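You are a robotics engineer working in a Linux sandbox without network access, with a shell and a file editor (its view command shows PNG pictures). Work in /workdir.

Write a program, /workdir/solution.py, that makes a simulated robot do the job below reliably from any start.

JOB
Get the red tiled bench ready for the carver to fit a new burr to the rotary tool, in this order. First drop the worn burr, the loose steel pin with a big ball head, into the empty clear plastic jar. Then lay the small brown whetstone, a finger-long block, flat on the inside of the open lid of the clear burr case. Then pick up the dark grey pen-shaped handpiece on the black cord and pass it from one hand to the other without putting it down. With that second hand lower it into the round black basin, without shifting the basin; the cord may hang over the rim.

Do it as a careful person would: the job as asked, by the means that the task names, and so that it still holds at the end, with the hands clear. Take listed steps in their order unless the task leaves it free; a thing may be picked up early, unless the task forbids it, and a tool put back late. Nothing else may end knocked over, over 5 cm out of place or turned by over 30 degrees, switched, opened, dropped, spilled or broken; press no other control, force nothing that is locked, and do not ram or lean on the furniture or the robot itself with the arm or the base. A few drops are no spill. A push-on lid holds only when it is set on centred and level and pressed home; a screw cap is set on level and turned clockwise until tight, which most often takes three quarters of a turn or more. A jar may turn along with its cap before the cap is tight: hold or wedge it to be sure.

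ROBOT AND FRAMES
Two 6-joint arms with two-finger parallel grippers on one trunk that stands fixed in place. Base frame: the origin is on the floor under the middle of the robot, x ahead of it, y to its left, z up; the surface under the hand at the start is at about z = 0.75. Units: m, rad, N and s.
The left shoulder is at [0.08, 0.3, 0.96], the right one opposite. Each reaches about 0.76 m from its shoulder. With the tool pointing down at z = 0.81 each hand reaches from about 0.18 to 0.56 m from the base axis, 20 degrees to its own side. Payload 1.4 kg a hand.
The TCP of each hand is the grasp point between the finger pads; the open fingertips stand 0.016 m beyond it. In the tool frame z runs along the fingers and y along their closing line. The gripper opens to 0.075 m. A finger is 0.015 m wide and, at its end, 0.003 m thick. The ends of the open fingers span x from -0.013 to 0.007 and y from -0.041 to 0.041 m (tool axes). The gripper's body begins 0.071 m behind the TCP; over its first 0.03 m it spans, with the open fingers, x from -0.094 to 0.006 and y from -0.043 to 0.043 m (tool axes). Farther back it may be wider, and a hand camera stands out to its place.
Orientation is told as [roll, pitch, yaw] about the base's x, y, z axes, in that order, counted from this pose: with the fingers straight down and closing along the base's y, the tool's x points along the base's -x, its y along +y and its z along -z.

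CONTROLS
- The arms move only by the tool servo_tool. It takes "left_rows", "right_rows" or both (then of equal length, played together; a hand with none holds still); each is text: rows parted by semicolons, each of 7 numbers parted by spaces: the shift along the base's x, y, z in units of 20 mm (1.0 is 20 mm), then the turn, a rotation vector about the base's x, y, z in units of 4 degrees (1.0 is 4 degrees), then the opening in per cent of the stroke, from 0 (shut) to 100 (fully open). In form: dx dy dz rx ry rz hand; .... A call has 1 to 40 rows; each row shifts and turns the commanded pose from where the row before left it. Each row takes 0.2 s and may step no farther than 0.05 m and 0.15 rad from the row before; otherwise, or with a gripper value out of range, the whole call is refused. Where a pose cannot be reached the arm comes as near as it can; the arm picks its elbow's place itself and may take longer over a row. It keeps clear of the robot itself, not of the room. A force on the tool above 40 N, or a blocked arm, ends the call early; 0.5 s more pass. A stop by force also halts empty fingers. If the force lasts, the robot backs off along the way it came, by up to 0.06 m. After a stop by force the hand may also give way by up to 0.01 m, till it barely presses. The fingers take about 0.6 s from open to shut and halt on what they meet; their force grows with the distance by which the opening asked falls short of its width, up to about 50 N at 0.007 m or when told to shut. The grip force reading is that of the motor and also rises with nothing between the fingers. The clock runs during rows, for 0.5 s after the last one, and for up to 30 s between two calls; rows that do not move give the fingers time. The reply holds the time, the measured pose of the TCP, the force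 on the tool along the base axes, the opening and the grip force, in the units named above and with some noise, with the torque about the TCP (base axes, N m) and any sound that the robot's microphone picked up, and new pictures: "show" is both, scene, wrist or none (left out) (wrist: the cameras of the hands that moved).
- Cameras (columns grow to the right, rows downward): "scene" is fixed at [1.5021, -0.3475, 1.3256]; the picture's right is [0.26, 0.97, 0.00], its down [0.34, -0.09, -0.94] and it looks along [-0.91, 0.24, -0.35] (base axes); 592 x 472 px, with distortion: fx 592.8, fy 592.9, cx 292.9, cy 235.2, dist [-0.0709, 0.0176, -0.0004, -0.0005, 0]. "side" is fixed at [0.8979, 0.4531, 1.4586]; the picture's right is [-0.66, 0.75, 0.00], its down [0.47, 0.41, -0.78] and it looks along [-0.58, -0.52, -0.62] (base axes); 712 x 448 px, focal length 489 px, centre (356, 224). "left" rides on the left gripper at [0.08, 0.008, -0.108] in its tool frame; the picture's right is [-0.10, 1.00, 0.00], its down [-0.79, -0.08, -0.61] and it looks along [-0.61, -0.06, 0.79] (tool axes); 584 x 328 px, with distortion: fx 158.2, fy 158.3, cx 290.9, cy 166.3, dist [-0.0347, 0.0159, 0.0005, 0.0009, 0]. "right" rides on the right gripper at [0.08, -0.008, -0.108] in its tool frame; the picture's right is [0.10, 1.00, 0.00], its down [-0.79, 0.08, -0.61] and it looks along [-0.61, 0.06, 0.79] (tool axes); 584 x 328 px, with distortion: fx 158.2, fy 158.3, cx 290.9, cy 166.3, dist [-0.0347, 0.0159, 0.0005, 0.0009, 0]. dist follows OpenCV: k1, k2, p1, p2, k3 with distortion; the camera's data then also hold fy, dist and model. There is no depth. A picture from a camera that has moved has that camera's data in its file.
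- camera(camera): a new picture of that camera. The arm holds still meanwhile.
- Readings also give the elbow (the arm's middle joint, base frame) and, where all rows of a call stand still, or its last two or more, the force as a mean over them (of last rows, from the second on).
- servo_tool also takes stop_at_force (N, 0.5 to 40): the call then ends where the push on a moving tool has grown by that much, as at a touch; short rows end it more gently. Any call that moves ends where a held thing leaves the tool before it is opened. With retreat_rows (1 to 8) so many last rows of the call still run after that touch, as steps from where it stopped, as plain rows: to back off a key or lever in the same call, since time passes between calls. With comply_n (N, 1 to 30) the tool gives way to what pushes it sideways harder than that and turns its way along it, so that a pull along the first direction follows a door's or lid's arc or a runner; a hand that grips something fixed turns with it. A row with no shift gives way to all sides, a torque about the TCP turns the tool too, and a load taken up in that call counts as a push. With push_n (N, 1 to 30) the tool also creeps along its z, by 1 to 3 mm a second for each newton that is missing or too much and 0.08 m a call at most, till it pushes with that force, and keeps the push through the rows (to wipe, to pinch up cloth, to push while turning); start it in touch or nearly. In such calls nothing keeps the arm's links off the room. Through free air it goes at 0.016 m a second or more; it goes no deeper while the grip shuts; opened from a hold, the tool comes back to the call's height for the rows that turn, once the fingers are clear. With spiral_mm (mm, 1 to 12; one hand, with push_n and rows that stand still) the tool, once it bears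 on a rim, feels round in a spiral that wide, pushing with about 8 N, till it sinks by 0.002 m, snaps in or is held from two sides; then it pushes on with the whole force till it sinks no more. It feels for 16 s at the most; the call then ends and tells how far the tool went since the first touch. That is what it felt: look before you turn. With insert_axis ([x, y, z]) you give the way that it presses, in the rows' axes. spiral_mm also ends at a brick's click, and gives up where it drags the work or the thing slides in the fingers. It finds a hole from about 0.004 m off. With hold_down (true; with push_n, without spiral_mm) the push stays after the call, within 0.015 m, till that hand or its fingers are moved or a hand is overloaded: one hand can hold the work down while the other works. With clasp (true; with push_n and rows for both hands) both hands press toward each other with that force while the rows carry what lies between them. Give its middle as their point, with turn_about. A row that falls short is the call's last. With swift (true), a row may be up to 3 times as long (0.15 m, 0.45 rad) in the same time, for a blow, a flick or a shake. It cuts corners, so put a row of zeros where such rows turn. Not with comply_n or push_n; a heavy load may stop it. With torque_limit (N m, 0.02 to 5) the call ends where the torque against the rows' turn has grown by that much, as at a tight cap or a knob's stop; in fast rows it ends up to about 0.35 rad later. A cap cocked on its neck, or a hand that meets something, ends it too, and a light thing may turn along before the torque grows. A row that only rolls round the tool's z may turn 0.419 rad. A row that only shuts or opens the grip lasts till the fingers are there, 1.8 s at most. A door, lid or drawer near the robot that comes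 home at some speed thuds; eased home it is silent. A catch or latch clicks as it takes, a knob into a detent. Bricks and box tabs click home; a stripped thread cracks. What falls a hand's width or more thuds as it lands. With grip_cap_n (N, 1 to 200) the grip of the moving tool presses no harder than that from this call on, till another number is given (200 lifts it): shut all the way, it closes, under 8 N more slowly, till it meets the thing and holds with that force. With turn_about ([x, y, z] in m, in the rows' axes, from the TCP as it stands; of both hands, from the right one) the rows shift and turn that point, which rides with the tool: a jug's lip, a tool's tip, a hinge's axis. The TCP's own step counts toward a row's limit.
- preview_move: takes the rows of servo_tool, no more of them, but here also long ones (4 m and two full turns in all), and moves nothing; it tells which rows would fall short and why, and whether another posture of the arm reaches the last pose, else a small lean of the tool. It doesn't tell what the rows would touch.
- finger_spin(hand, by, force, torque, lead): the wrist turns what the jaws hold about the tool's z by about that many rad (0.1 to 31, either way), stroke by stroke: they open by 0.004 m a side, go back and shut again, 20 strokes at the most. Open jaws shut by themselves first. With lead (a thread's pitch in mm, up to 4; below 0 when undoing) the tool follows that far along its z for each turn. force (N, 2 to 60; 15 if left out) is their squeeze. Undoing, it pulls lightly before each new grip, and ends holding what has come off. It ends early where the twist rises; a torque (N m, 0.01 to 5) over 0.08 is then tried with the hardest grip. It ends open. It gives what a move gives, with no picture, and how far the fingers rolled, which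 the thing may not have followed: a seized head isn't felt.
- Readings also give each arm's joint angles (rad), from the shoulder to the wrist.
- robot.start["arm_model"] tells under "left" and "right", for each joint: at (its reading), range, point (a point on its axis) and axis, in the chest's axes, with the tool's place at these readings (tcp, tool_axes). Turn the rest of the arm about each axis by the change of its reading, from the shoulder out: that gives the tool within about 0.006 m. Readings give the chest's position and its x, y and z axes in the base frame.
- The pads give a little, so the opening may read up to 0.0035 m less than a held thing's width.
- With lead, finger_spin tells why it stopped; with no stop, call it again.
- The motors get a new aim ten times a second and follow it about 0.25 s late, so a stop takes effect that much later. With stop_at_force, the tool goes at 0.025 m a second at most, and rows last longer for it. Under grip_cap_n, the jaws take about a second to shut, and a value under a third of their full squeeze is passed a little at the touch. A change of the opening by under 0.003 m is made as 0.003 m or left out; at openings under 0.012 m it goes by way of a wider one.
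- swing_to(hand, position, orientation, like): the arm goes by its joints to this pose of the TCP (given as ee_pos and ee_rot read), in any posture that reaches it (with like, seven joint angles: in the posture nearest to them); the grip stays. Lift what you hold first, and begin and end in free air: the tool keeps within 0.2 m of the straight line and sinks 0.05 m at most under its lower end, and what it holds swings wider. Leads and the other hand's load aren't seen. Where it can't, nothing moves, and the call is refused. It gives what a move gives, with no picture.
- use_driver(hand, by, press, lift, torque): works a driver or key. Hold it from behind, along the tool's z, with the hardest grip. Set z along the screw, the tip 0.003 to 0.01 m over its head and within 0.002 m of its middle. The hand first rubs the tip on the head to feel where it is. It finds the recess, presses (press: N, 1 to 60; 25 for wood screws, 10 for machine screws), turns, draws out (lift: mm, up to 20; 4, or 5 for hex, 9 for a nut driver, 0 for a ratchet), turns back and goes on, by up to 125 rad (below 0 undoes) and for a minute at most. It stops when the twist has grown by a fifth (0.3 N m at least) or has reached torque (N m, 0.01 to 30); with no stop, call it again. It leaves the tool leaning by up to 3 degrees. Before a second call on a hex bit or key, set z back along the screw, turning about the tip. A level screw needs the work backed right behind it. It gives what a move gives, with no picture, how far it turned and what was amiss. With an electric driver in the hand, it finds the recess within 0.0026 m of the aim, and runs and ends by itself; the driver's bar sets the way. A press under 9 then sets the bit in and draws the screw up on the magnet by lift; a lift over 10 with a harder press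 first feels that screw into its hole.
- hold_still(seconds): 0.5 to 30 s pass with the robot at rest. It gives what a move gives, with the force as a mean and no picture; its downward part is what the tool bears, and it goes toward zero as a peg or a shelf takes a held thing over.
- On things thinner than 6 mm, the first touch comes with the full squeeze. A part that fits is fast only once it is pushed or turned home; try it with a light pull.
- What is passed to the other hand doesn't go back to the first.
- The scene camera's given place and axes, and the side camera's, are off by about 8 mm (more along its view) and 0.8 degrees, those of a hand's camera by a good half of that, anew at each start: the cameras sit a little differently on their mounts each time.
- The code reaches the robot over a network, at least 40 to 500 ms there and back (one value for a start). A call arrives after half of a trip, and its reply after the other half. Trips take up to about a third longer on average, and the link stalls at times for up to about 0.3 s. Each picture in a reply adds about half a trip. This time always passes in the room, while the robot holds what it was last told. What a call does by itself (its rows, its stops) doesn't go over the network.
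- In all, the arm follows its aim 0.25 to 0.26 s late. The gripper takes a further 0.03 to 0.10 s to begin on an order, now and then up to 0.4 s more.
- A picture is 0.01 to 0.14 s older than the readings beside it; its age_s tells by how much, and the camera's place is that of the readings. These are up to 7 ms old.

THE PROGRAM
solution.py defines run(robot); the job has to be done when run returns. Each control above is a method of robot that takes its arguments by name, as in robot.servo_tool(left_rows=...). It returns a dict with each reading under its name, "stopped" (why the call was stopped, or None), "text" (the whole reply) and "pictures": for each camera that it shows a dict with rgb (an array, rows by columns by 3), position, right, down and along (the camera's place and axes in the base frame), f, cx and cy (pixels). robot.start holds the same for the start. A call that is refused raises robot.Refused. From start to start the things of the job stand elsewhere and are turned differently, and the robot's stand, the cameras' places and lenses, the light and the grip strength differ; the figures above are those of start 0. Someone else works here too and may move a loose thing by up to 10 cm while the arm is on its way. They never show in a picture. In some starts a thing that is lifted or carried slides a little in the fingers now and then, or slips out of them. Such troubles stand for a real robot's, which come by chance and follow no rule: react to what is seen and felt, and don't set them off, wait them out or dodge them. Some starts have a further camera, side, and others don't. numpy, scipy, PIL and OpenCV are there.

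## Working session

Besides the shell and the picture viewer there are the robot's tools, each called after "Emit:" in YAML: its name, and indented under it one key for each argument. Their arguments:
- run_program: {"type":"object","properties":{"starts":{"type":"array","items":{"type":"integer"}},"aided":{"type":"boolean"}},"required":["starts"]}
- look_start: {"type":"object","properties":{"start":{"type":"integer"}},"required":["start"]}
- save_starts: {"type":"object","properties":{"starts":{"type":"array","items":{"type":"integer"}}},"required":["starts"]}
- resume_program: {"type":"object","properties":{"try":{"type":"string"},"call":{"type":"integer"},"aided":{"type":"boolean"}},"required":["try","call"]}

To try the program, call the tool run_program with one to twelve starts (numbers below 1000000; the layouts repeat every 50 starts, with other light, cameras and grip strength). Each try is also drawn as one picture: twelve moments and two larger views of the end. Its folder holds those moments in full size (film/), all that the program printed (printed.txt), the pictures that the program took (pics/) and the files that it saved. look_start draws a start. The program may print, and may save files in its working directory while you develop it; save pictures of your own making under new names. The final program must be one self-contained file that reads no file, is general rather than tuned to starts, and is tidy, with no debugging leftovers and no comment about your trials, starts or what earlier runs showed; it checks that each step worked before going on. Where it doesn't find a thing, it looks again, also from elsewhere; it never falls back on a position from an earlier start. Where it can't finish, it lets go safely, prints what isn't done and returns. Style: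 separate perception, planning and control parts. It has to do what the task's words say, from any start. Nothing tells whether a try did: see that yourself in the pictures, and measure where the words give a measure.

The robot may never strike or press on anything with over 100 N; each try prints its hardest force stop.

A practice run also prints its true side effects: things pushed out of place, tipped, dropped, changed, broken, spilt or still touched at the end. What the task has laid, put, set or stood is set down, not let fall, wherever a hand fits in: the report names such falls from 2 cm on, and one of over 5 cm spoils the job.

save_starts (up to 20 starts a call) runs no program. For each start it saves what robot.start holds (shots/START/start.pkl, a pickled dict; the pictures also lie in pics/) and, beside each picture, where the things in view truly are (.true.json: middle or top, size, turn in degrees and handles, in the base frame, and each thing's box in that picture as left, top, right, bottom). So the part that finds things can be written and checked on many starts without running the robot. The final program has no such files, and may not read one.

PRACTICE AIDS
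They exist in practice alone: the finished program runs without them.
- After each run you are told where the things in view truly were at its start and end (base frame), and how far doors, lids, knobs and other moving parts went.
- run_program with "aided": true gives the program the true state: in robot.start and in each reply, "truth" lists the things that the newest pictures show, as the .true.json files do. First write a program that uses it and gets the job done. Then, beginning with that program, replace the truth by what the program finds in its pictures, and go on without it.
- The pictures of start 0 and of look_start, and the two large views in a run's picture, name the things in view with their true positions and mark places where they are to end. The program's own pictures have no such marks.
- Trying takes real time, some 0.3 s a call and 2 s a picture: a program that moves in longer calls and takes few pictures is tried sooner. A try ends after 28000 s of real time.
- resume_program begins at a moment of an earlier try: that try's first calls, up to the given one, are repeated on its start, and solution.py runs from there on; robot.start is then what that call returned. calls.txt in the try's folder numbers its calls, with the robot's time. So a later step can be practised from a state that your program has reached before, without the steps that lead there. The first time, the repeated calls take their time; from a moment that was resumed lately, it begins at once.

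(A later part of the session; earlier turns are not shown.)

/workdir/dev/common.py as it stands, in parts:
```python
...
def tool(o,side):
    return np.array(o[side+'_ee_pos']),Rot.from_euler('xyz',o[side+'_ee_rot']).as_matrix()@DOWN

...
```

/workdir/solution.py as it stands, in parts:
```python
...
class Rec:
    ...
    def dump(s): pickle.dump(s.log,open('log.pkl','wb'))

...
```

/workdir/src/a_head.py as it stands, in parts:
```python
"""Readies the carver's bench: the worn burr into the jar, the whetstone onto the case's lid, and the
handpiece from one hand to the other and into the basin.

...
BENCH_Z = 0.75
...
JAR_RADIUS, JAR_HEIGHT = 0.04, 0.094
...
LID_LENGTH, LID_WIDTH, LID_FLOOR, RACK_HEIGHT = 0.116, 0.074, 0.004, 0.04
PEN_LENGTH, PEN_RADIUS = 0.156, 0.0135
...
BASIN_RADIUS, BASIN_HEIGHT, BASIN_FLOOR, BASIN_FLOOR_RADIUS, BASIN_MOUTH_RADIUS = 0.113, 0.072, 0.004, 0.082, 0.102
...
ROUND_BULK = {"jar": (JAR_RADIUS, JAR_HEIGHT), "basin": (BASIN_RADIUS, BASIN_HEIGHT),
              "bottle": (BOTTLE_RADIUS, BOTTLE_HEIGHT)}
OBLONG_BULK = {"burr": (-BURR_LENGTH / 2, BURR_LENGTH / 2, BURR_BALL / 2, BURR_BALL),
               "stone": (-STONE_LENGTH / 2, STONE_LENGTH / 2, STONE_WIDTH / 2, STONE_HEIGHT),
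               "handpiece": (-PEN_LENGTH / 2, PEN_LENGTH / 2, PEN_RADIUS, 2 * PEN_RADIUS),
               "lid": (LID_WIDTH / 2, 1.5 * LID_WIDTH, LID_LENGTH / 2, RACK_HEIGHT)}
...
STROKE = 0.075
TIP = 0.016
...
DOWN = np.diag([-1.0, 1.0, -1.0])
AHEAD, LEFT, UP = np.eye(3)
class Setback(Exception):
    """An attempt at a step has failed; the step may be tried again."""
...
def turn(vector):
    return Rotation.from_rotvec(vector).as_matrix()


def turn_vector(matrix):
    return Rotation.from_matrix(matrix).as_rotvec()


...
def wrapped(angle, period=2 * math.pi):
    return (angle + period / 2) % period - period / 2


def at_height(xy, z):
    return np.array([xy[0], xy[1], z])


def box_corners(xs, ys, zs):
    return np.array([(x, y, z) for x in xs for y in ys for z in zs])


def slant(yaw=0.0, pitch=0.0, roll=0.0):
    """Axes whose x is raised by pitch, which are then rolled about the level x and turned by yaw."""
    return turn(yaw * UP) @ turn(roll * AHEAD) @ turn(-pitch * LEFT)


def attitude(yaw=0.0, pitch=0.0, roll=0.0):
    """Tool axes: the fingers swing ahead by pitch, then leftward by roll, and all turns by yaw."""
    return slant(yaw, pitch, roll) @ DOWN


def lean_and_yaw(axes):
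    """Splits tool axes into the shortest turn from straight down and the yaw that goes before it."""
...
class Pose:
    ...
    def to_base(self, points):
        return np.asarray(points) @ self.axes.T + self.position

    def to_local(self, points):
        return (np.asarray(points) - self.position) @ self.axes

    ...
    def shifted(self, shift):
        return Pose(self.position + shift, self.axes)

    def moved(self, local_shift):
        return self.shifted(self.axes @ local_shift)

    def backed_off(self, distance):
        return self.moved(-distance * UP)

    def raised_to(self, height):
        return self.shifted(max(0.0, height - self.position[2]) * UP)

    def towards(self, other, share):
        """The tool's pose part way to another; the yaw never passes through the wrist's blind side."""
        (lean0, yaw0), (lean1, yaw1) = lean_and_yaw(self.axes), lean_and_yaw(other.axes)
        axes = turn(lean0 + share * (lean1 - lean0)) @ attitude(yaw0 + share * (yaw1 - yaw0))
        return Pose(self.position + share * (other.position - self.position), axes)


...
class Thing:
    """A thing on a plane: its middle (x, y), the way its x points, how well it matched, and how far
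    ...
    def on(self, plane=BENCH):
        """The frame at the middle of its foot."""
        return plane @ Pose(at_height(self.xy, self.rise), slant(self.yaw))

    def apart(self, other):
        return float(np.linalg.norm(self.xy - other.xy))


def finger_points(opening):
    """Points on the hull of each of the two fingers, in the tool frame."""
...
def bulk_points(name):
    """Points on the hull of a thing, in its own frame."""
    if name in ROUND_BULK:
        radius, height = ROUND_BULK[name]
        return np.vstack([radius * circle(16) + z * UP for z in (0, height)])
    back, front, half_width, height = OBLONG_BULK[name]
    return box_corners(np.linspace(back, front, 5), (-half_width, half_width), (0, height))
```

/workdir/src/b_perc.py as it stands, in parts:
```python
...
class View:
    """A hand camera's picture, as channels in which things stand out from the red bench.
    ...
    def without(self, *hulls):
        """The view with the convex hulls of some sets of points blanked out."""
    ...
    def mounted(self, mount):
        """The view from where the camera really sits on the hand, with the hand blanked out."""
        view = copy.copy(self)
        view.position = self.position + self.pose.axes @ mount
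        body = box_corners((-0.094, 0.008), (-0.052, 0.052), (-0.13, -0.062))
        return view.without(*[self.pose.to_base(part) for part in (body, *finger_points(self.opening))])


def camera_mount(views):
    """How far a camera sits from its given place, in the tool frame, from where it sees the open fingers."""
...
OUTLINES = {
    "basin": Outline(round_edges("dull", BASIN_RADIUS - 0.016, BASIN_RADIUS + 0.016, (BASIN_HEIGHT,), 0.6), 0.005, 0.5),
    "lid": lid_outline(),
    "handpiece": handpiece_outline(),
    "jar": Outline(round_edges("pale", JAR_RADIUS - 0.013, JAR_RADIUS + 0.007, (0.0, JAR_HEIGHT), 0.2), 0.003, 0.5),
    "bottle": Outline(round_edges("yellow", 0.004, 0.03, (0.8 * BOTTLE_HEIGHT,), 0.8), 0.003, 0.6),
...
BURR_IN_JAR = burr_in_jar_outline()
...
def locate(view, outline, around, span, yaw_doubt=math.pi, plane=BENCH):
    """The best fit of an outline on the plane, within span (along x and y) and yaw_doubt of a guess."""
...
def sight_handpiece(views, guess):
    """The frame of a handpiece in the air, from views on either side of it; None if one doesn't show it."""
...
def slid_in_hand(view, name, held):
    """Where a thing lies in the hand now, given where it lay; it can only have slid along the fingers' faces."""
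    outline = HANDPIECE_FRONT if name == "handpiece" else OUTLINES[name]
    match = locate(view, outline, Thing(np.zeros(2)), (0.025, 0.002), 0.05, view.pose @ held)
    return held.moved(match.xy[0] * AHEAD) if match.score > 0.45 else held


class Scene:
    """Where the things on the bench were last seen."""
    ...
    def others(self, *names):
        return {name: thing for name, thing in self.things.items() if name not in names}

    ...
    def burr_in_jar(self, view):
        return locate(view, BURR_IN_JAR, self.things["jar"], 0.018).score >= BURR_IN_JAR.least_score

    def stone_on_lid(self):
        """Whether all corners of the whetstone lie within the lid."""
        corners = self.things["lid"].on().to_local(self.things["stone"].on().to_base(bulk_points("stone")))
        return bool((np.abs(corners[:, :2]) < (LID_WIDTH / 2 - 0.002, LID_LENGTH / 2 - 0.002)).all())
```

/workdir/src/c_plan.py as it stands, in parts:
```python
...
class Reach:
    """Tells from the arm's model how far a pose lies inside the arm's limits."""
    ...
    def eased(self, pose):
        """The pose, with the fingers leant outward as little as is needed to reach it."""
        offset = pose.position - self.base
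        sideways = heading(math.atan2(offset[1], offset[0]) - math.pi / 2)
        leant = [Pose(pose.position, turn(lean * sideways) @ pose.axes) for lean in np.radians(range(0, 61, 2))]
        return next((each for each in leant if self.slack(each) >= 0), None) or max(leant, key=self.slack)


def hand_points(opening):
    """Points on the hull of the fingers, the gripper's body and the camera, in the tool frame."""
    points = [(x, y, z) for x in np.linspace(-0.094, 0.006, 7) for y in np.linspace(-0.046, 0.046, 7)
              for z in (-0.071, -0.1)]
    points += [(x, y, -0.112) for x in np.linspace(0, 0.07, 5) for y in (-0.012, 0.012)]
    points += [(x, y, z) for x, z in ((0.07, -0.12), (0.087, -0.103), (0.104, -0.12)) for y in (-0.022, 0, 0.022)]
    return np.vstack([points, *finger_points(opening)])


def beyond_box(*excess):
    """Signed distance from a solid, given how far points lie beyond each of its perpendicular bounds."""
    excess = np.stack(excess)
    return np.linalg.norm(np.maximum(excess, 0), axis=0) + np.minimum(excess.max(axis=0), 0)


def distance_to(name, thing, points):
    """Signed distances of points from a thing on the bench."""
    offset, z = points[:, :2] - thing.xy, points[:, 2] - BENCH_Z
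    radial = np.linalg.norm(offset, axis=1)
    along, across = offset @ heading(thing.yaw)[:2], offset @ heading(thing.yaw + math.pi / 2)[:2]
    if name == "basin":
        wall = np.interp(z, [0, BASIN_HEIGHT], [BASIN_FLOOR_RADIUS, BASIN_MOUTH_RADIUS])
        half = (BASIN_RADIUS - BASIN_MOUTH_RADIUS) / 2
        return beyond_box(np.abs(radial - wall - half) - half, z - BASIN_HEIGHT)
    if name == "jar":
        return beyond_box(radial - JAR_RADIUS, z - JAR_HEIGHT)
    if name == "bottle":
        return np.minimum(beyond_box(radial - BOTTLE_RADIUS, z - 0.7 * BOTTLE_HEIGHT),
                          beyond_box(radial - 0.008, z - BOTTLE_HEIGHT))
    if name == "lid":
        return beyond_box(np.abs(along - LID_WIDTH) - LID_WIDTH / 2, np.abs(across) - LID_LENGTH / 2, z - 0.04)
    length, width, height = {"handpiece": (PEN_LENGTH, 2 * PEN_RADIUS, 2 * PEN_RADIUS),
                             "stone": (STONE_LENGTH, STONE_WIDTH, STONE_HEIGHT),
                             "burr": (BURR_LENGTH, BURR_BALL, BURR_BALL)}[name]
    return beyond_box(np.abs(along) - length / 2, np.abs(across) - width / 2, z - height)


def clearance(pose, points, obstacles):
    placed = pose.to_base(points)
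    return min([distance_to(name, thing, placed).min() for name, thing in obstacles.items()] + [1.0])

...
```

```bash
cd /workdir && python - <<'E'
s=open('src/c_plan.py').read()
a=s.index('def hand_points')
s=s[:a]+'''def hand_points(opening):
    """Points on the hull of the fingers, the gripper's body and the camera, in the tool frame."""
    body = box_corners(np.linspace(-0.094, 0.006, 7), np.linspace(-0.046, 0.046, 7), (-0.071, -0.1))
    bracket = box_corners(np.linspace(0, 0.07, 5), (-0.012, 0.012), (-0.112,))
    camera = [(x, y, z) for x, z in ((0.07, -0.12), (0.087, -0.103), (0.104, -0.12)) for y in (-0.022, 0, 0.022)]
    return np.vstack([body, bracket, camera, *finger_points(opening)])


def beyond_box(*excess):
    """Signed distance from a solid, given how far points lie beyond each of its perpendicular bounds."""
    excess = np.stack(excess)
    return np.linalg.norm(np.maximum(excess, 0), axis=0) + np.minimum(excess.max(axis=0), 0)


def distance_to(name, thing, points):
    """Signed distances of points from a thing on the bench."""
    x, y, z = thing.on().to_local(points).T
    if name in OBLONG_BULK:
        back, front, half_width, height = OBLONG_BULK[name]
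        return beyond_box(np.maximum(back - x, x - front), np.abs(y) - half_width, z - height)
    radius, height = ROUND_BULK[name]
    if name == "basin":
        inside = np.interp(z, [0, height], [BASIN_FLOOR_RADIUS, BASIN_MOUTH_RADIUS])
        half_wall = (radius - BASIN_MOUTH_RADIUS) / 2
        return beyond_box(np.abs(np.hypot(x, y) - inside - half_wall) - half_wall, z - height)
    return beyond_box(np.hypot(x, y) - radius, z - height)


def clearance(pose, points, obstacles):
    placed = pose.to_base(points)
    return min([distance_to(name, thing, placed).min() for name, thing in obstacles.items()] + [1.0])


def pose_cost(pose, reach, points, obstacles):
    """What speaks against working at a pose: infinite out of reach, and growing as the hand nears things."""
    if min(reach.slack(pose), reach.slack(pose.shifted(0.03 * UP)) + 0.03) < 0:
        return math.inf
    room = clearance(pose, points, obstacles)
    return 40 * max(0.0, 0.03 - room) + 400 * max(0.0, 0.008 - room) if room > -0.01 else math.inf


def choose(options, reach, opening, obstacles, what):
    """The best of some (pose, cost) options."""
    points = hand_points(opening)
    best, least = None, math.inf
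    for pose, cost in sorted(options, key=lambda option: option[1]):
        if cost >= least:
            break
        cost += pose_cost(pose, reach, points, obstacles)
        if cost < least:
            best, least = pose, cost
    if best is None:
        raise Setback(f"there is no clear pose within reach to {what}")
    return best


@dataclass
class Grip:
    """How a thing is taken from the bench."""
    name: str
    opening: float
    widths: tuple
    station: float = 0.0
    pitches: tuple = tuple(range(0, 41, 4))
    preferred_pitch: float = 0.0
    look_from: tuple = (0.0, 0.0, 0.03)
    yaws: tuple = (0.0, math.pi)


BURR_GRIP = Grip("burr", 0.028, (0.0005, 0.008), station=-0.002)
STONE_GRIP = Grip("stone", 0.058, (0.022, 0.033), pitches=tuple(range(8, 33, 4)), preferred_pitch=12,
                  look_from=(0.0, 0.0, 0.04))
REAR_GRIP = Grip("handpiece", 0.062, (0.02, 0.034), station=0.047, look_from=(-0.055, 0.0, 0.05), yaws=(0.0,))
FRONT_GRIP = Grip("handpiece", 0.056, (0.015, 0.03), station=-0.038, look_from=(0.0, 0.0, 0.05), yaws=(0.0,))


def plan_grasp(grip, thing, reach, obstacles):
    """The tool's pose with its fingertips on the bench on either side of the thing."""
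    spot = thing.on().to_base(grip.station * AHEAD)
    options = []
    for yaw in (wrapped(thing.yaw + flip) for flip in grip.yaws):
        for pitch in grip.pitches:
            for roll in range(-24, 25, 4):
                axes = attitude(yaw, *np.radians([pitch, roll]))
                cost = math.radians(abs(pitch - grip.preferred_pitch) + 4 * abs(roll)) + 0.15 * abs(yaw)
                options.append((Pose(spot, axes).backed_off(TIP), cost))
    return choose(options, reach, grip.opening, obstacles, f"take the {grip.name}")


def plan_burr_drop(held, jar, reach, obstacles):
    """The burr slants into the middle of the jar's mouth, its shank first."""
    middle = jar.on().to_base((JAR_HEIGHT - 0.01) * UP)
    options = [(Pose(middle, attitude(yaw, math.radians(pitch))).moved(-held.position), abs(pitch - 28) / 57 + abs(yaw))
               for pitch in range(16, 45, 4) for yaw in np.radians(range(-60, 61, 15))]
    return choose(options, reach, 0.02, obstacles, "drop the burr")


def plan_stone_laying(held, lid, side, reach, obstacles):
    """The whetstone lies along the lid; the hand may roll it a little to get there."""
    middle = lid.on().to_base(LID_FLOOR * UP)
    options = [(Pose(middle, slant(lid.yaw - side * math.pi / 2, *np.radians([pitch, roll]))) @ held.inverse,
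                (abs(roll) + 6 * pitch) / 30) for roll in range(-24, 25, 3) for pitch in (0, 4, 8)]
    return choose(options, reach, 0.042, obstacles, "lay the whetstone down")


HANDOVER_Z = BENCH_Z + 0.13
HANDOVER_ROLL = math.radians(55)


def plan_take(handpiece, side):
    """The second hand's grasp on the front of a handpiece in the air; that hand comes from its own side."""
    axis = handpiece.axes[:, 0]
    axes = attitude(0.0, math.radians(3), -side * HANDOVER_ROLL)
    askew = math.asin(axis @ axes[:, 1])
    spot = handpiece.to_base((FRONT_GRIP.station, 0, PEN_RADIUS))
    return Pose(spot, axes @ turn(-askew * UP)).moved((0.003, 0, 0.002))


def plan_take_vantages(take, side):
    """Two poses from which the second hand's camera sees the handpiece from different sides."""
    return [take.moved((-0.01, -side * 0.07, -0.085)), take.moved((-0.01, 0, -0.075))]


def plan_offer(held, handpiece, side, giver, taker, obstacles):
    """The first hand's pose for the handover: in easy reach of both arms, and over bare bench."""
    axes = slant(roll=side * HANDOVER_ROLL)
    hand, shaft = hand_points(STROKE), bulk_points("handpiece")
    best, most = None, -math.inf
    for x in np.arange(0.38, 0.54, 0.02):
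        for y in np.arange(-0.25, 0.251, 0.02):
            frame = Pose(np.array([x, y, HANDOVER_Z]), axes).moved(-PEN_RADIUS * UP)
            offer, take = frame @ held.inverse, plan_take(frame, side)
            slack = min(giver.slack(offer.shifted(0.02 * UP)), *map(taker.slack, [take, *plan_take_vantages(take, side)]))
            room = min(clearance(offer, hand, obstacles), clearance(take, hand, obstacles), 0.035)
            bare = min(clearance(Thing(np.array([x, y])).on().shifted(0.05 * UP), shaft, obstacles), 0.05)
            merit = min(slack, 0.25) + 10 * room + 4 * bare - np.linalg.norm([x, y] - handpiece.xy)
            if slack > 0 and room > 0.01 and merit > most:
                best, most = offer, merit
    if best is None:
        raise Setback("there is no room to pass the handpiece")
    return best


def plan_lowering(held, basin, reach, obstacles):
    """The handpiece stands nose down on the basin's floor, so that its stiff cord leads over the rim."""
    nose = basin.on().to_base((0.012 - BASIN_FLOOR_RADIUS, 0, BASIN_FLOOR + 0.004))
    options = [(Pose(nose, slant(0.0, math.radians(23), math.radians(roll))).moved((PEN_LENGTH / 2, 0, -PEN_RADIUS))
                @ held.inverse, abs(roll) / 20) for roll in range(-30, 31, 3)]
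    return choose(options, reach, 0.045, obstacles, "lower the handpiece")


def plan_vantage(name, thing, reach, shift=(0.0, 0.0, 0.0)):
    """A pose above everything on the bench, from which the camera sees a thing and the bench around it."""
    height = {"jar": 0.175, "basin": 0.19}.get(name, 0.15)
    return reach.eased(Pose(at_height(thing.xy, BENCH_Z + height) + shift, attitude()))


def plan_survey(side, reach, thorough=False):
    """Poses from which a hand's camera sees its half of the bench."""
    spots = [(0.34, 0.28, -8), (0.49, 0.2, 8)] + thorough * [(0.47, 0.38, 8), (0.4, 0.08, 0)]
    return [reach.eased(Pose(np.array([x, side * y, BENCH_Z + 0.2]), attitude(pitch=math.radians(pitch))))
            for x, y, pitch in spots]


def plan_rest(side):
    return Pose(np.array([0.33, side * 0.3, BENCH_Z + 0.2]), attitude())
'''
open('src/c_plan.py','w').write(s)
E
cat > src/d_ctrl.py <<'E'


# ----------------------------------------------------------------------------------------------
# Control
# ----------------------------------------------------------------------------------------------

class Link:
    """The robot, with its newest readings."""

    def __init__(self, robot):
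        self.robot = robot
        self.reading = robot.start

    def servo(self, **arguments):
        try:
            self.reading = self.robot.servo_tool(**arguments)
        except self.robot.Refused as refusal:
            raise Setback(f"a move was refused: {refusal}")
        return self.reading


class Arm:
    """One arm. It keeps count of the commanded pose (aim), which the soft joints follow with a lag."""

    SAFE_Z = BENCH_Z + 0.14
    ROW_TURN = 0.11

    def __init__(self, link, side):
        self.link, self.side = link, side
        self.name = "left" if side > 0 else "right"
        start = link.robot.start
        self.reach = Reach(start["arm_model"][self.name], start["chest position"])
        self.aim = self.pose
        self.asked_opening = self.opening
        self.mount = np.zeros(3)
        self.grip = None
        self.held = None

    @property
    def pose(self):
        reading = self.link.reading
        axes = Rotation.from_euler("xyz", reading[f"{self.name}_ee_rot"]).as_matrix() @ DOWN
        return Pose(np.array(reading[f"{self.name}_ee_pos"]), axes)

    @property
    def opening(self):
        return self.link.reading[f"{self.name}_opening"]

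    @property
    def holding(self):
        """Whether the fingers still stand as far apart as the thing that they took is wide."""
        return self.grip is not None and self.grip.widths[0] <= self.opening <= self.grip.widths[1]

    def view_of(self, reply):
        return View(reply["pictures"][self.name], self.pose, self.opening)

    def snapshot(self):
        return self.view_of(self.link.robot.camera(camera=self.name))

    def look(self):
        return self.snapshot().mounted(self.mount)

    def _row(self, shift=np.zeros(3), rotation=np.zeros(3)):
        numbers = [*(shift / 0.02), *(np.degrees(rotation) / 4), np.clip(100 * self.asked_opening / STROKE, 0, 100)]
        return " ".join(f"{number:.4f}" for number in numbers)

    def _play(self, rows):
        """Plays rows; returns why they were cut short, or None."""
        reply = self.link.servo(**{f"{self.name}_rows": ";".join(rows)})
        trouble = reply["stopped"] or next((line for line in reply["text"].splitlines() if "out of reach" in line), None)
        if trouble:
            self.aim = self.pose
        return trouble

    def follow(self, poses, step):
        """Leads the aim through the poses, by step (m) a row; returns why it was cut short, or None."""
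        path = [self.aim]
        for goal in poses:
            start = path[-1]
            (lean0, yaw0), (lean1, yaw1) = lean_and_yaw(start.axes), lean_and_yaw(goal.axes)
            angle = np.linalg.norm(lean1 - lean0) + abs(yaw1 - yaw0)
            count = math.ceil(max(np.linalg.norm(goal.position - start.position) / step, angle / self.ROW_TURN) - 1e-6)
            path += [start.towards(goal, (k + 1) / count) for k in range(count)]
        rows = [self._row(b.position - a.position, turn_vector(b.axes @ a.axes.T)) for a, b in zip(path, path[1:])]
        for first in range(0, len(rows), 39):
            trouble = self._play(rows[first:first + 39] + [self._row()])
            if trouble:
                return trouble
        self.aim = path[-1]
        return None

    def move(self, *poses, step=0.01):
        trouble = self.follow(poses, step)
        if trouble and "out of reach" not in trouble:
            raise Setback(f"the {self.name} arm stopped: {trouble}")

    def corrected(self, goal):
        """The aim that would bring the tool to the goal if its lag stayed as it is."""
        pose = self.pose
        return Pose(self.aim.position + goal.position - pose.position, goal.axes @ pose.axes.T @ self.aim.axes)

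    def settle(self, goal, within=0.002, rounds=3):
        """Goes to a goal nearby and corrects the lag until the readings show the tool there."""
        for _ in range(rounds):
            pose = self.pose
            if (np.linalg.norm(goal.position - pose.position) < within
                    and np.linalg.norm(turn_vector(goal.axes @ pose.axes.T)) < 0.025):
                break
            self.move(self.corrected(goal))

    def travel(self, goal, height=SAFE_Z, step=0.025):
        """Up, across at a height that clears what is on the bench, and down to the goal."""
        sag = max(0.0, self.aim.position[2] - self.pose.position[2]) if self.holding else 0.0
        start, goal = self.aim, goal.shifted(sag * UP)
        level = [pose.raised_to(height + sag) for pose in (start, goal)]
        across = [level[0].towards(level[1], share) for share in np.linspace(0, 1, 5)]
        self.move(*map(self.reach.eased, across), goal, step=step)

    def hop(self, goal):
        """Straight to a goal that is close by, else by way of the safe height."""
        pose = self.pose
        if (np.linalg.norm((goal.position - pose.position)[:2]) > 0.03
                or np.linalg.norm(turn_vector(goal.axes @ pose.axes.T)) > 0.5):
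            self.travel(goal)
        else:
            self.move(self.corrected(goal), step=0.015)

    def set_opening(self, opening):
        self.asked_opening = opening
        self._play([self._row()] * 5)

    def close_on(self, grip, held):
        """Shuts the fingers on a thing whose frame in the tool's is held."""
        self.set_opening(0.0)
        self.grip, self.held = grip, held
        self.check_hold()

    def check_hold(self):
        if not self.holding:
            raise Setback(f"the {self.grip.name} isn't in the {self.name} hand")

    def release(self, opening):
        self.grip = self.held = None
        self.set_opening(opening)

    def feel_down(self, goal, spare=0.02, load=0.0):
        """Lowers the tool through the goal, by spare at the most, till something bears it.

        load is the weight (N) of what the hand holds.
        """
        hover = goal.raised_to(min(goal.position[2] + 0.012, self.pose.position[2]))
        self.move(self.corrected(hover), step=0.008)
        stalled = 0
        while self.pose.position[2] > goal.position[2] - spare:
            before, aim = self.pose.position[2], self.aim
            if not stalled and before > goal.position[2] + 0.002:
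                aim = aim.towards(self.corrected(Pose(at_height(goal.position, before), self.pose.axes)), 0.6)
            if self.follow([aim.shifted(-0.003 * UP)], 0.002):
                return
            stalled = stalled + 1 if before - self.pose.position[2] < 0.0008 else 0
            borne = self.link.reading[f"{self.name}_wrist_force"][2] > 3.0 - load
            if stalled >= (2 if borne else 9):
                self.move(self.aim.shifted(0.003 * UP))
                return
        raise Setback(f"the {self.name} hand felt nothing where the surface should be")
E
cat > src/e_job.py <<'E'


# ----------------------------------------------------------------------------------------------
# The job
# ----------------------------------------------------------------------------------------------

class Job:
    """The steps. Each may be called again after a setback, and then goes on from how things stand."""

    LOOKS = 6
    AGREEMENT = 0.008
    OTHER_VANTAGES = [(0.0, 0.0, 0.0), (-0.08, 0.0, 0.02), (0.0, -0.1, 0.02), (0.0, 0.1, 0.02), (0.08, 0.0, 0.02)]

    def __init__(self, robot):
        link = Link(robot)
        self.arms = {side: Arm(link, side) for side in (-1, 1)}
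        self.start_views = {side: arm.view_of(robot.start) for side, arm in self.arms.items()}
        self.scene = Scene()
        self.second_hand = None
        self.passed = False

    def arm_near(self, name):
        return self.arms[1 if self.scene.things[name].xy[1] > 0 else -1]

    def rest(self, arm):
        arm.travel(plan_rest(arm.side), height=BENCH_Z + 0.18)

    # Looking

    def survey_with(self, arm, thorough):
        views = []
        for pose in plan_survey(arm.side, arm.reach, thorough):
            arm.travel(pose)
            views.append(arm.snapshot())
        self.rest(arm)
        return views

    def survey(self):
        """Finds how the cameras sit on the hands, and where the things are."""
        views = []
        for thorough in (False, True):
            for side, arm in self.arms.items():
                arm.set_opening(STROKE)
                taken = self.survey_with(arm, thorough)
                arm.mount = camera_mount([self.start_views[side]] + taken)
                views += [view.mounted(arm.mount) for view in taken]
            missing = [name for name in OUTLINES if not self.scene.search(name, views) and name != "bottle"]
            if not missing:
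                return
        raise Setback("not found: " + ", ".join(missing))

    def find(self, arm, name):
        """Looks for a thing from above where it was, then from around there, then all over the bench."""
        for shift in self.OTHER_VANTAGES:
            arm.travel(plan_vantage(name, self.scene.things[name], arm.reach, shift))
            if self.scene.track(name, arm.look()):
                return
        if not self.scene.search(name, [view.mounted(arm.mount) for view in self.survey_with(arm, True)]):
            raise Setback(f"the {name} is nowhere to be seen")

    def home_in(self, arm, name, plan, vantage, look):
        """Plans a pose for a thing and looks from just above it, until two looks in a row agree."""
        thing = self.scene.things[name]
        goal = plan(thing)
        for _ in range(self.LOOKS):
            arm.hop(arm.reach.eased(vantage(goal)))
            before, thing = thing, self.scene.track(name, look())
            if thing is None:
                raise Setback(f"the {name} is out of sight")
            swung = abs(wrapped(thing.yaw - before.yaw, math.pi))
            goal = plan(thing) if thing.apart(before) > 0.02 or swung > 0.2 else carried_along(goal, before, thing)
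            if thing.apart(before) < self.AGREEMENT and swung < 0.2:
                return goal
        raise Setback(f"the {name} doesn't keep still")

    def check_unmoved(self, name, view, leeway):
        """A last look, when the hand hides much of the thing: it mustn't clearly be elsewhere."""
        before = self.scene.things[name]
        thing = self.scene.track(name, view)
        if thing and thing.apart(before) > leeway:
            raise Setback(f"the {name} has moved")

    def look_past_load(self, arm):
        """A view with the held thing blanked out, after noting how far it has slid in the fingers."""
        arm.check_hold()
        view = arm.look()
        arm.held = slid_in_hand(view, arm.grip.name, arm.held)
        return view.without((view.pose @ arm.held).to_base(bulk_points(arm.grip.name)))

    # Picking

    def pick(self, arm, grip):
        name = grip.name
        self.find(arm, name)
        grasp = self.home_in(arm, name, lambda thing: plan_grasp(grip, thing, arm.reach, self.scene.others(name, "burr")),
                             lambda goal: goal.shifted(slant(self.scene.things[name].yaw) @ grip.look_from), arm.look)
        thing = self.scene.things[name]
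        arm.set_opening(grip.opening)
        arm.settle(grasp.shifted(grip.look_from[2] * UP))
        arm.feel_down(grasp)
        self.check_unmoved(name, arm.look(), 0.02 if name != "handpiece" else 0.05)
        arm.close_on(grip, in_hand(grasp, thing, grip))
        arm.move(arm.reach.eased(arm.aim.shifted(0.045 * UP)), step=0.008)
        self.look_past_load(arm)

    def recover(self):
        """After a setback: an empty hand opens and withdraws, and what it lost is looked for below it."""
        for arm in self.arms.values():
            if arm.holding:
                arm.move(arm.reach.eased(arm.aim.raised_to(arm.SAFE_Z + 0.02)))
                continue
            if arm.grip:
                self.scene.things[arm.grip.name].xy = (arm.pose @ arm.held).position[:2]
                arm.release(arm.grip.opening)
            arm.move(arm.reach.eased(arm.aim.backed_off(0.04)))
            arm.set_opening(STROKE)
            self.rest(arm)

    def let_go(self):
        """Sets down what is still held where it was taken from, and withdraws the hands."""
        for arm in self.arms.values():
            if arm.holding:
                grip = arm.grip
                spot = plan_grasp(grip, self.scene.things[grip.name], arm.reach, {})
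                arm.travel(spot.shifted(0.04 * UP))
                arm.feel_down(spot, spare=0.03)
                arm.release(grip.opening)
        self.recover()

    # The steps

    def burr_into_jar(self):
        arm = self.arm_near("jar")
        if not arm.holding:
            self.pick(arm, BURR_GRIP)
        self.find(arm, "jar")
        drop = self.home_in(arm, "jar", lambda jar: plan_burr_drop(arm.held, jar, arm.reach, self.scene.others("jar")),
                            lambda goal: goal.shifted((0.015, 0, 0.05)), lambda: self.look_past_load(arm))
        arm.settle(drop.shifted(0.035 * UP))
        arm.settle(drop, within=0.005, rounds=2)
        self.check_unmoved("jar", self.look_past_load(arm), 0.015)
        arm.release(0.018)
        arm.move(arm.aim.shifted(0.04 * UP))
        seen = self.scene.burr_in_jar(arm.look())
        arm.set_opening(STROKE)
        if not seen:
            self.scene.things["burr"].xy = self.scene.things["jar"].xy
            self.find(arm, "burr")
            raise Setback("the burr has missed the jar")
        del self.scene.things["burr"]
        self.rest(arm)

    def stone_onto_lid(self):
        arm = self.arm_near("lid")
        if not arm.holding:
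            self.find(arm, "lid")
            self.pick(arm, STONE_GRIP)
        lay = self.home_in(arm, "lid", lambda lid: plan_stone_laying(arm.held, lid, arm.side, arm.reach, self.scene.others("stone")),
                           lambda goal: goal.shifted(0.045 * UP), lambda: self.look_past_load(arm))
        arm.settle(lay.shifted(0.03 * UP))
        arm.feel_down(lay)
        self.check_unmoved("lid", self.look_past_load(arm), 0.015)
        self.scene.things["stone"] = Thing(self.scene.things["lid"].xy, self.scene.things["lid"].yaw + math.pi / 2)
        arm.release(0.042)
        arm.move(arm.reach.eased(arm.aim.shifted(0.05 * UP)))
        arm.set_opening(STROKE)
        arm.travel(plan_vantage("lid", self.scene.things["lid"], arm.reach))
        view = arm.look()
        if not (self.scene.track("stone", view) and self.scene.track("lid", view) and self.scene.stone_on_lid()):
            raise Setback("the whetstone doesn't lie on the lid")
        self.rest(arm)

    def pass_handpiece(self, giver, taker):
        things = self.scene.things
        offer = plan_offer(giver.held, things["handpiece"], taker.side, giver.reach, taker.reach,
                           self.scene.others("handpiece"))
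        giver.move(giver.reach.eased(giver.corrected(giver.pose.raised_to(BENCH_Z + 0.1))))
        giver.move(giver.corrected(offer), step=0.012)
        giver.settle(offer, within=0.004)
        giver.check_hold()
        handpiece = giver.pose @ giver.held
        for attempt in range(3):
            views = []
            for vantage in plan_take_vantages(plan_take(handpiece, taker.side), taker.side):
                if attempt or views:
                    taker.move(vantage, step=0.015)
                else:
                    taker.travel(vantage, height=BENCH_Z + 0.2)
                views.append(taker.look())
            giver.check_hold()
            seen = sight_handpiece(views, handpiece)
            if seen:
                handpiece = seen
                break
            handpiece = handpiece.shifted(0.015 * AHEAD)
        else:
            raise Setback("the second hand doesn't see the handpiece")
        take = plan_take(handpiece, taker.side)
        taker.settle(take.backed_off(0.04), within=0.004)
        taker.settle(take)
        giver.check_hold()
        taker.close_on(FRONT_GRIP, taker.pose.inverse @ squared_up(handpiece, taker.pose))
        giver.move(giver.aim.towards(giver.pose, 0.6))
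        taker.move(taker.aim.shifted(0.012 * UP))
        taker.check_hold()
        giver.release(STROKE)
        self.passed = True
        giver.move(giver.aim.backed_off(0.07))
        self.rest(giver)
        taker.check_hold()

    def handpiece_into_basin(self):
        things = self.scene.things
        if self.second_hand is None:
            self.second_hand = self.arms[1 if things["basin"].xy[1] > things["handpiece"].xy[1] else -1]
        taker = self.second_hand
        giver = self.arms[-taker.side]
        if not self.passed:
            if not giver.holding:
                self.pick(giver, REAR_GRIP)
            self.pass_handpiece(giver, taker)
        elif not taker.holding:
            self.pick(taker, FRONT_GRIP)
        self.look_past_load(taker)
        lowered = self.home_in(taker, "basin", lambda basin: plan_lowering(taker.held, basin, taker.reach, {"basin": basin}),
                               lambda goal: goal.shifted((0.02, 0, 0.125)), lambda: self.look_past_load(taker))
        taker.settle(lowered.shifted(0.1 * UP), within=0.004, rounds=2)
        taker.move(taker.corrected(lowered.shifted(0.055 * UP)), step=0.008)
        taker.settle(lowered.shifted(0.045 * UP), within=0.003, rounds=2)
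        taker.move(taker.corrected(lowered.shifted(0.025 * UP)), step=0.008)
        taker.feel_down(lowered, load=2.0)
        taker.check_hold()
        taker.release(0.045)
        taker.move(taker.aim.backed_off(0.09))
        taker.set_opening(STROKE)
        taker.travel(plan_vantage("basin", things["basin"], taker.reach))
        self.scene.track("basin", taker.look())
        self.rest(taker)


def run(robot):
    job = Job(robot)
    steps = [("finding the things", job.survey),
             ("dropping the burr into the jar", job.burr_into_jar),
             ("laying the whetstone on the lid", job.stone_onto_lid),
             ("passing the handpiece and lowering it into the basin", job.handpiece_into_basin)]
    for index, (what, step) in enumerate(steps):
        for _ in range(6):
            try:
                step()
                break
            except Setback as setback:
                print(f"Setback in {what}: {setback}.")
                job.recover()
        else:
            job.let_go()
            print("Not done: " + "; ".join(what for what, _ in steps[index:]) + ".")
            return
    print("Done.")
E
python - <<'E'
s=open('/workdir/src/c_plan.py').read()
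s=s.replace('''def plan_burr_drop(''','''def carried_along(pose, before, after):
    """A pose that keeps its place by a thing which is now seen a little elsewhere, perhaps end for end."""
    after = Thing(after.xy, before.yaw + wrapped(after.yaw - before.yaw, math.pi), rise=after.rise)
    return after.on() @ before.on().inverse @ pose


def in_hand(grasp, thing, grip):
    """A thing's frame in the tool's after a grasp; one with like ends counts as pointing away from the camera."""
    frame = thing.on()
    if frame.axes[:, 0] @ grasp.axes[:, 0] > 0:
        frame = Pose(frame.position, frame.axes @ slant(math.pi))
    return grasp.inverse @ frame


def squared_up(handpiece, tool):
    """The handpiece's frame once the fingers have shut on it: midway between them, with its z up them."""
    spot = tool.to_local(handpiece.to_base((FRONT_GRIP.station, 0, PEN_RADIUS))) * (1, 0, 1)
    axis = handpiece.axes[:, 0] @ tool.axes
    axes = DOWN @ slant(pitch=math.atan2(-axis[2], -axis[0]))
    return tool @ Pose(spot, axes).moved((-FRONT_GRIP.station, 0, -PEN_RADIUS))


def plan_burr_drop(''',1)
open('/workdir/src/c_plan.py','w').write(s)
E
cat > dev/tail.py <<'E'


# ---- development only ----
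import pickle, traceback, sys
NOTES = open('notes.txt', 'w')
def note(*a): print(*a, file=NOTES, flush=True)
TN = {'burr':'round burr','jar':'plastic jar','stone':'small whetstone','lid':'burr case lid','handpiece':'rotary handpiece','basin':'black rubber basin','bottle':'glue bottle'}
class Rec:
    def __init__(s, robot):
        s.r = robot; s.log = [('start', {}, robot.start)]; s.Refused = robot.Refused; s.start = robot.start; s.last = robot.start
    def __getattr__(s, n):
        f = getattr(s.r, n)
        def g(**k):
            out = f(**k)
            fr = sys._getframe(1); names = []
            while fr: names.append(fr.f_code.co_name); fr = fr.f_back
            names = [x for x in names if hasattr(Job, x) or x in ('feel_down', 'close_on', 'release')]
            k = dict(k, tag='/'.join(reversed(names)))
            if n == 'camera': k['reading'] = {a: b for a, b in s.last.items() if a not in ('pictures', 'text', 'truth', 'arm_model')}
            else: s.last = out
            s.log.append((n, k, out))
            if out.get('stopped'): note(len(s.log) - 1, 'STOP', k['tag'], out['stopped'])
            for line in out['text'].splitlines():
                if 'out of reach' in line or 'sound' in line or 'heard' in line: note(len(s.log) - 1, k['tag'], line[:150])
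            return out
        return g
    def truth(s, name):
        for n, k, o in reversed(s.log):
            for t in o.get('truth', []):
                if t['name'] == TN[name] and (name != 'lid' or 'top' in t):
                    yaw = math.radians(t.get('yaw') if t.get('yaw') is not None else -90) + (name != 'stone') * math.pi / 2
                    return np.array(t.get('centre', t.get('top'))), yaw
_run = run
def run(robot):
    r = Rec(robot)
    def err(name, th):
        t = r.truth(name)
        if th is None: return 'NONE'
        txt = f'{th.xy.round(3)} {math.degrees(th.yaw):.0f} s={th.score:.2f} rise={th.rise*1000:.0f}'
        if t is None: return txt
        per = OUTLINES[name].period
        return txt + f' err={((th.xy - t[0][:2]) * 1000).round()} {math.degrees(wrapped(th.yaw - t[1], per)) if per else 0:.0f}'
    tr, se, sl, sh, bj, cm = Scene.track, Scene.search, slid_in_hand, sight_handpiece, Scene.burr_in_jar, camera_mount
    def track(s, name, *a):
        th = tr(s, name, *a); note(len(r.log) - 1, 'track', name, r.log[-1][1]['tag'].split('/', 1)[-1], err(name, th)); return th
    def search(s, name, *a):
        ok = se(s, name, *a); note(len(r.log) - 1, 'search', name, err(name, s.things[name] if ok else None)); return ok
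    def slid(v, name, held):
        h = sl(v, name, held); note(len(r.log) - 1, 'slid', name, (h.position * 1000).round(), 'by', round(float(held.to_local(h.position)[0] * 1000), 1) if h is not held else 'unseen', 'op', v.opening); return h
    def sight(views, guess):
        p = sh(views, guess); t = r.truth('handpiece')
        note(len(r.log) - 1, 'sight', None if p is None else (((p.to_base(PEN_RADIUS * UP) - guess.to_base(PEN_RADIUS * UP)) @ views[-1].pose.axes * 1000).round(), np.degrees(p.axes[:, 0] @ views[-1].pose.axes).round()[1:], t and ((p.to_base(PEN_RADIUS * UP) - t[0]) * 1000).round())); return p
    def inj(s, v):
        note(len(r.log) - 1, 'in jar', round(locate(v, BURR_IN_JAR, s.things['jar'], 0.018).score, 2)); return bj(s, v)
    def mount(v):
        m = cm(v); note('mount', (m * 1000).round(1)); return m
    Scene.track, Scene.search, Scene.burr_in_jar = track, search, inj
    globals().update(slid_in_hand=slid, sight_handpiece=sight, camera_mount=mount)
    rc = Job.recover
    def recover(s): note(len(r.log) - 1, 'RECOVER', repr(sys.exc_info()[1])); return rc(s)
    Job.recover = recover
    try: _run(r)
    except Exception: traceback.print_exc(); note(traceback.format_exc())
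    finally:
        note('time', r.last['time_s'], 'calls', len(r.log))
        pickle.dump(r.log, open('log.pkl', 'wb'))
E
cat > build.sh <<'E'
#!/bin/bash
cd /workdir; cat src/a_head.py src/b_perc.py src/c_plan.py src/d_ctrl.py src/e_job.py > solution.py
[ "$1" = dev ] && cat dev/tail.py >> solution.py
python -c "import ast;ast.parse(open('/workdir/solution.py').read())" && wc -l solution.py
E
chmod +x build.sh; ./build.sh dev
```

```text
1252 solution.py
```

Emit:
run_program:
  starts: [50,56]
  aided: true

```text
start 50: the program ran to its end; ended at 359 s after 206 calls; force stops 0; side effects: whetstone was dropped, not set down; picture: runs/006_start50/film.png
truly, at the start (base frame, m): round burr middle [0.406, -0.17, 0.753], turned -90.0 degrees; plastic jar top [0.5, -0.35, 0.753], turned -90.0 degrees; small whetstone middle [0.322, 0.265, 0.757], turned 94.0 degrees; burr case lid top [0.513, 0.23, 0.754], turned -90.0 degrees; rotary handpiece middle [0.54, -0.21, 0.763], turned -90.0 degrees; black rubber basin top [0.52, 0.02, 0.754], turned -90.0 degrees; plastic jar middle [0.5, -0.35, 0.797], turned -90.0 degrees; glue bottle middle [0.45, 0.45, 0.799], turned -90.0 degrees; burr case lid middle [0.513, 0.23, 0.753], turned to 180.0 degrees (shut 0.0, open 180.0); collet ring middle [0.541, -0.21, 0.763], turned to 0.0 degrees (shut 0.0, open 60.0); needle burr middle [0.591, 0.268, 0.771], turned -90.0 degrees; ball burr middle [0.591, 0.274, 0.771], turned -90.0 degrees; drum burr middle [0.593, 0.279, 0.772], turned -90.0 degrees; cone burr middle [0.593, 0.262, 0.772], turned -90.0 degrees; drum burr middle [0.59, 0.25, 0.77], turned -90.0 degrees; burr rack middle [0.58, 0.23, 0.762], turned to 38.7 degrees (shut 0.0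, open 75.0)
truly, at the end (base frame, m): plastic jar top [0.499, -0.35, 0.753], turned -90.0 degrees; small whetstone middle [0.29, 0.285, 0.757], turned 84.0 degrees; burr case lid top [0.513, 0.23, 0.754], turned -90.0 degrees; rotary handpiece middle [0.54, -0.21, 0.763], turned -90.0 degrees; black rubber basin top [0.52, 0.02, 0.754], turned -90.0 degrees; plastic jar middle [0.499, -0.35, 0.797], turned -90.0 degrees; glue bottle middle [0.45, 0.45, 0.799], turned -90.0 degrees; burr case lid middle [0.513, 0.23, 0.753], turned to 180.0 degrees (shut 0.0, open 180.0); collet ring middle [0.541, -0.21, 0.763], turned to 0.0 degrees (shut 0.0, open 60.0); needle burr middle [0.592, 0.268, 0.77], turned -90.0 degrees; ball burr middle [0.592, 0.274, 0.77], turned -90.0 degrees; drum burr middle [0.594, 0.279, 0.772], turned -90.0 degrees; flame burr middle [0.591, 0.256, 0.77], turned -90.0 degrees; burr rack middle [0.58, 0.23, 0.762], turned to 37.9 degrees (shut 0.0, open 75.0); cone burr middle [0.594, 0.262, 0.772], turned -90.0 degrees; drum burr middle [0.59, 0.25, 0.769], turned -90.0 degrees
truly, parts that move: burr case lid turns from 0 (shut) to 180 (open) degrees: 180 at the start, 180 to 180 on the way, 180 at the end; collet ring turns from 0 (shut) to 60 (open) degrees: 0 at the start, 0 to 0 on the way, 0 at the end; burr rack turns from 0 (shut) to 75 (open) degrees: 38.7 at the start, 37.9 to 38.7 on the way, 37.9 at the end; burr case lid turns from 0 (shut) to 180 (open) degrees: 180 at the start, 180 to 180 on the way, 180 at the end
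Setback in laying the whetstone on the lid: the left arm stopped: stopped in row 7 (left hand): the held thing left the tool; the commanded pose is now the measured one.
Setback in laying the whetstone on the lid: the lid has moved.
Setback in laying the whetstone on the lid: the lid has moved.
Setback in laying the whetstone on the lid: the lid has moved.
Setback in laying the whetstone on the lid: the lid has moved.
Setback in laying the whetstone on the lid: the lid has moved.
Not done: laying the whetstone on the lid; passing the handpiece and lowering it into the basin.

start 56: the program ran to its end; ended at 204 s after 123 calls; force stops 0; side effects: none; picture: runs/006_start56/film.png
truly, at the start (base frame, m): round burr middle [0.356, -0.17, 0.753], turned -90.0 degrees; plastic jar top [0.45, -0.35, 0.753], turned -90.0 degrees; small whetstone middle [0.334, 0.334, 0.757], turned 14.0 degrees; burr case lid top [0.463, 0.23, 0.754], turned -90.0 degrees; rotary handpiece middle [0.49, -0.21, 0.763], turned -90.0 degrees; black rubber basin top [0.47, 0.02, 0.754], turned -90.0 degrees; glue bottle middle [0.4, 0.45, 0.799], turned -90.0 degrees; burr case lid middle [0.463, 0.23, 0.753], turned to 180.0 degrees (shut 0.0, open 180.0); burr rack middle [0.53, 0.23, 0.762], turned to 38.7 degrees (shut 0.0, open 75.0); drum burr middle [0.543, 0.221, 0.772], turned -90.0 degrees; flame burr middle [0.543, 0.198, 0.772], turned -90.0 degrees; drum burr middle [0.539, 0.192, 0.769], turned -90.0 degrees; ball burr middle [0.542, 0.186, 0.771], turned -90.0 degrees; burr case middle [0.54, 0.23, 0.756], turned -90.0 degrees; collet ring middle [0.491, -0.21, 0.763], turned to 0.0 degrees (shut 0.0, open 60.0); needle burr middle [0.543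, 0.181, 0.772], turned -90.0 degrees
truly, at the end (base frame, m): round burr middle [0.441, -0.355, 0.757], turned -67.0 degrees; plastic jar top [0.449, -0.35, 0.753], turned -90.0 degrees; small whetstone middle [0.334, 0.334, 0.757], turned 14.0 degrees; burr case lid top [0.463, 0.23, 0.754], turned -90.0 degrees; rotary handpiece middle [0.49, -0.21, 0.763], turned -90.0 degrees; black rubber basin top [0.47, 0.02, 0.754], turned -90.0 degrees; plastic jar middle [0.449, -0.35, 0.797], turned -90.0 degrees; glue bottle middle [0.4, 0.45, 0.799], turned -90.0 degrees; burr case lid middle [0.463, 0.23, 0.753], turned to 180.0 degrees (shut 0.0, open 180.0); collet ring middle [0.491, -0.21, 0.763], turned to 0.0 degrees (shut 0.0, open 60.0); drum burr middle [0.543, 0.279, 0.772], turned -90.0 degrees; burr rack middle [0.53, 0.23, 0.762], turned to 38.7 degrees (shut 0.0, open 75.0); drum burr middle [0.543, 0.221, 0.772], turned -90.0 degrees; flame burr middle [0.543, 0.198, 0.772], turned -90.0 degrees; burr case middle [0.54, 0.23, 0.756], turned -90.0 degrees; drum burr middle [0.539, 0.192, 0.769], turned -90.0 degrees
truly, parts that move: burr case lid turns from 0 (shut) to 180 (open) degrees: 180 at the start, 180 to 180 on the way, 180 at the end; burr rack turns from 0 (shut) to 75 (open) degrees: 38.7 at the start, 38.7 to 38.7 on the way, 38.7 at the end; collet ring turns from 0 (shut) to 60 (open) degrees: 0 at the start, 0 to 0 on the way, 0 at the end
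Setback in laying the whetstone on the lid: the stone is out of sight.
Setback in laying the whetstone on the lid: the stone is out of sight.
Setback in laying the whetstone on the lid: the stone is out of sight.
Setback in laying the whetstone on the lid: the stone is out of sight.
Setback in laying the whetstone on the lid: the stone is out of sight.
Setback in laying the whetstone on the lid: the stone is out of sight.
Not done: laying the whetstone on the lid; passing the handpiece and lowering it into the basin.
```

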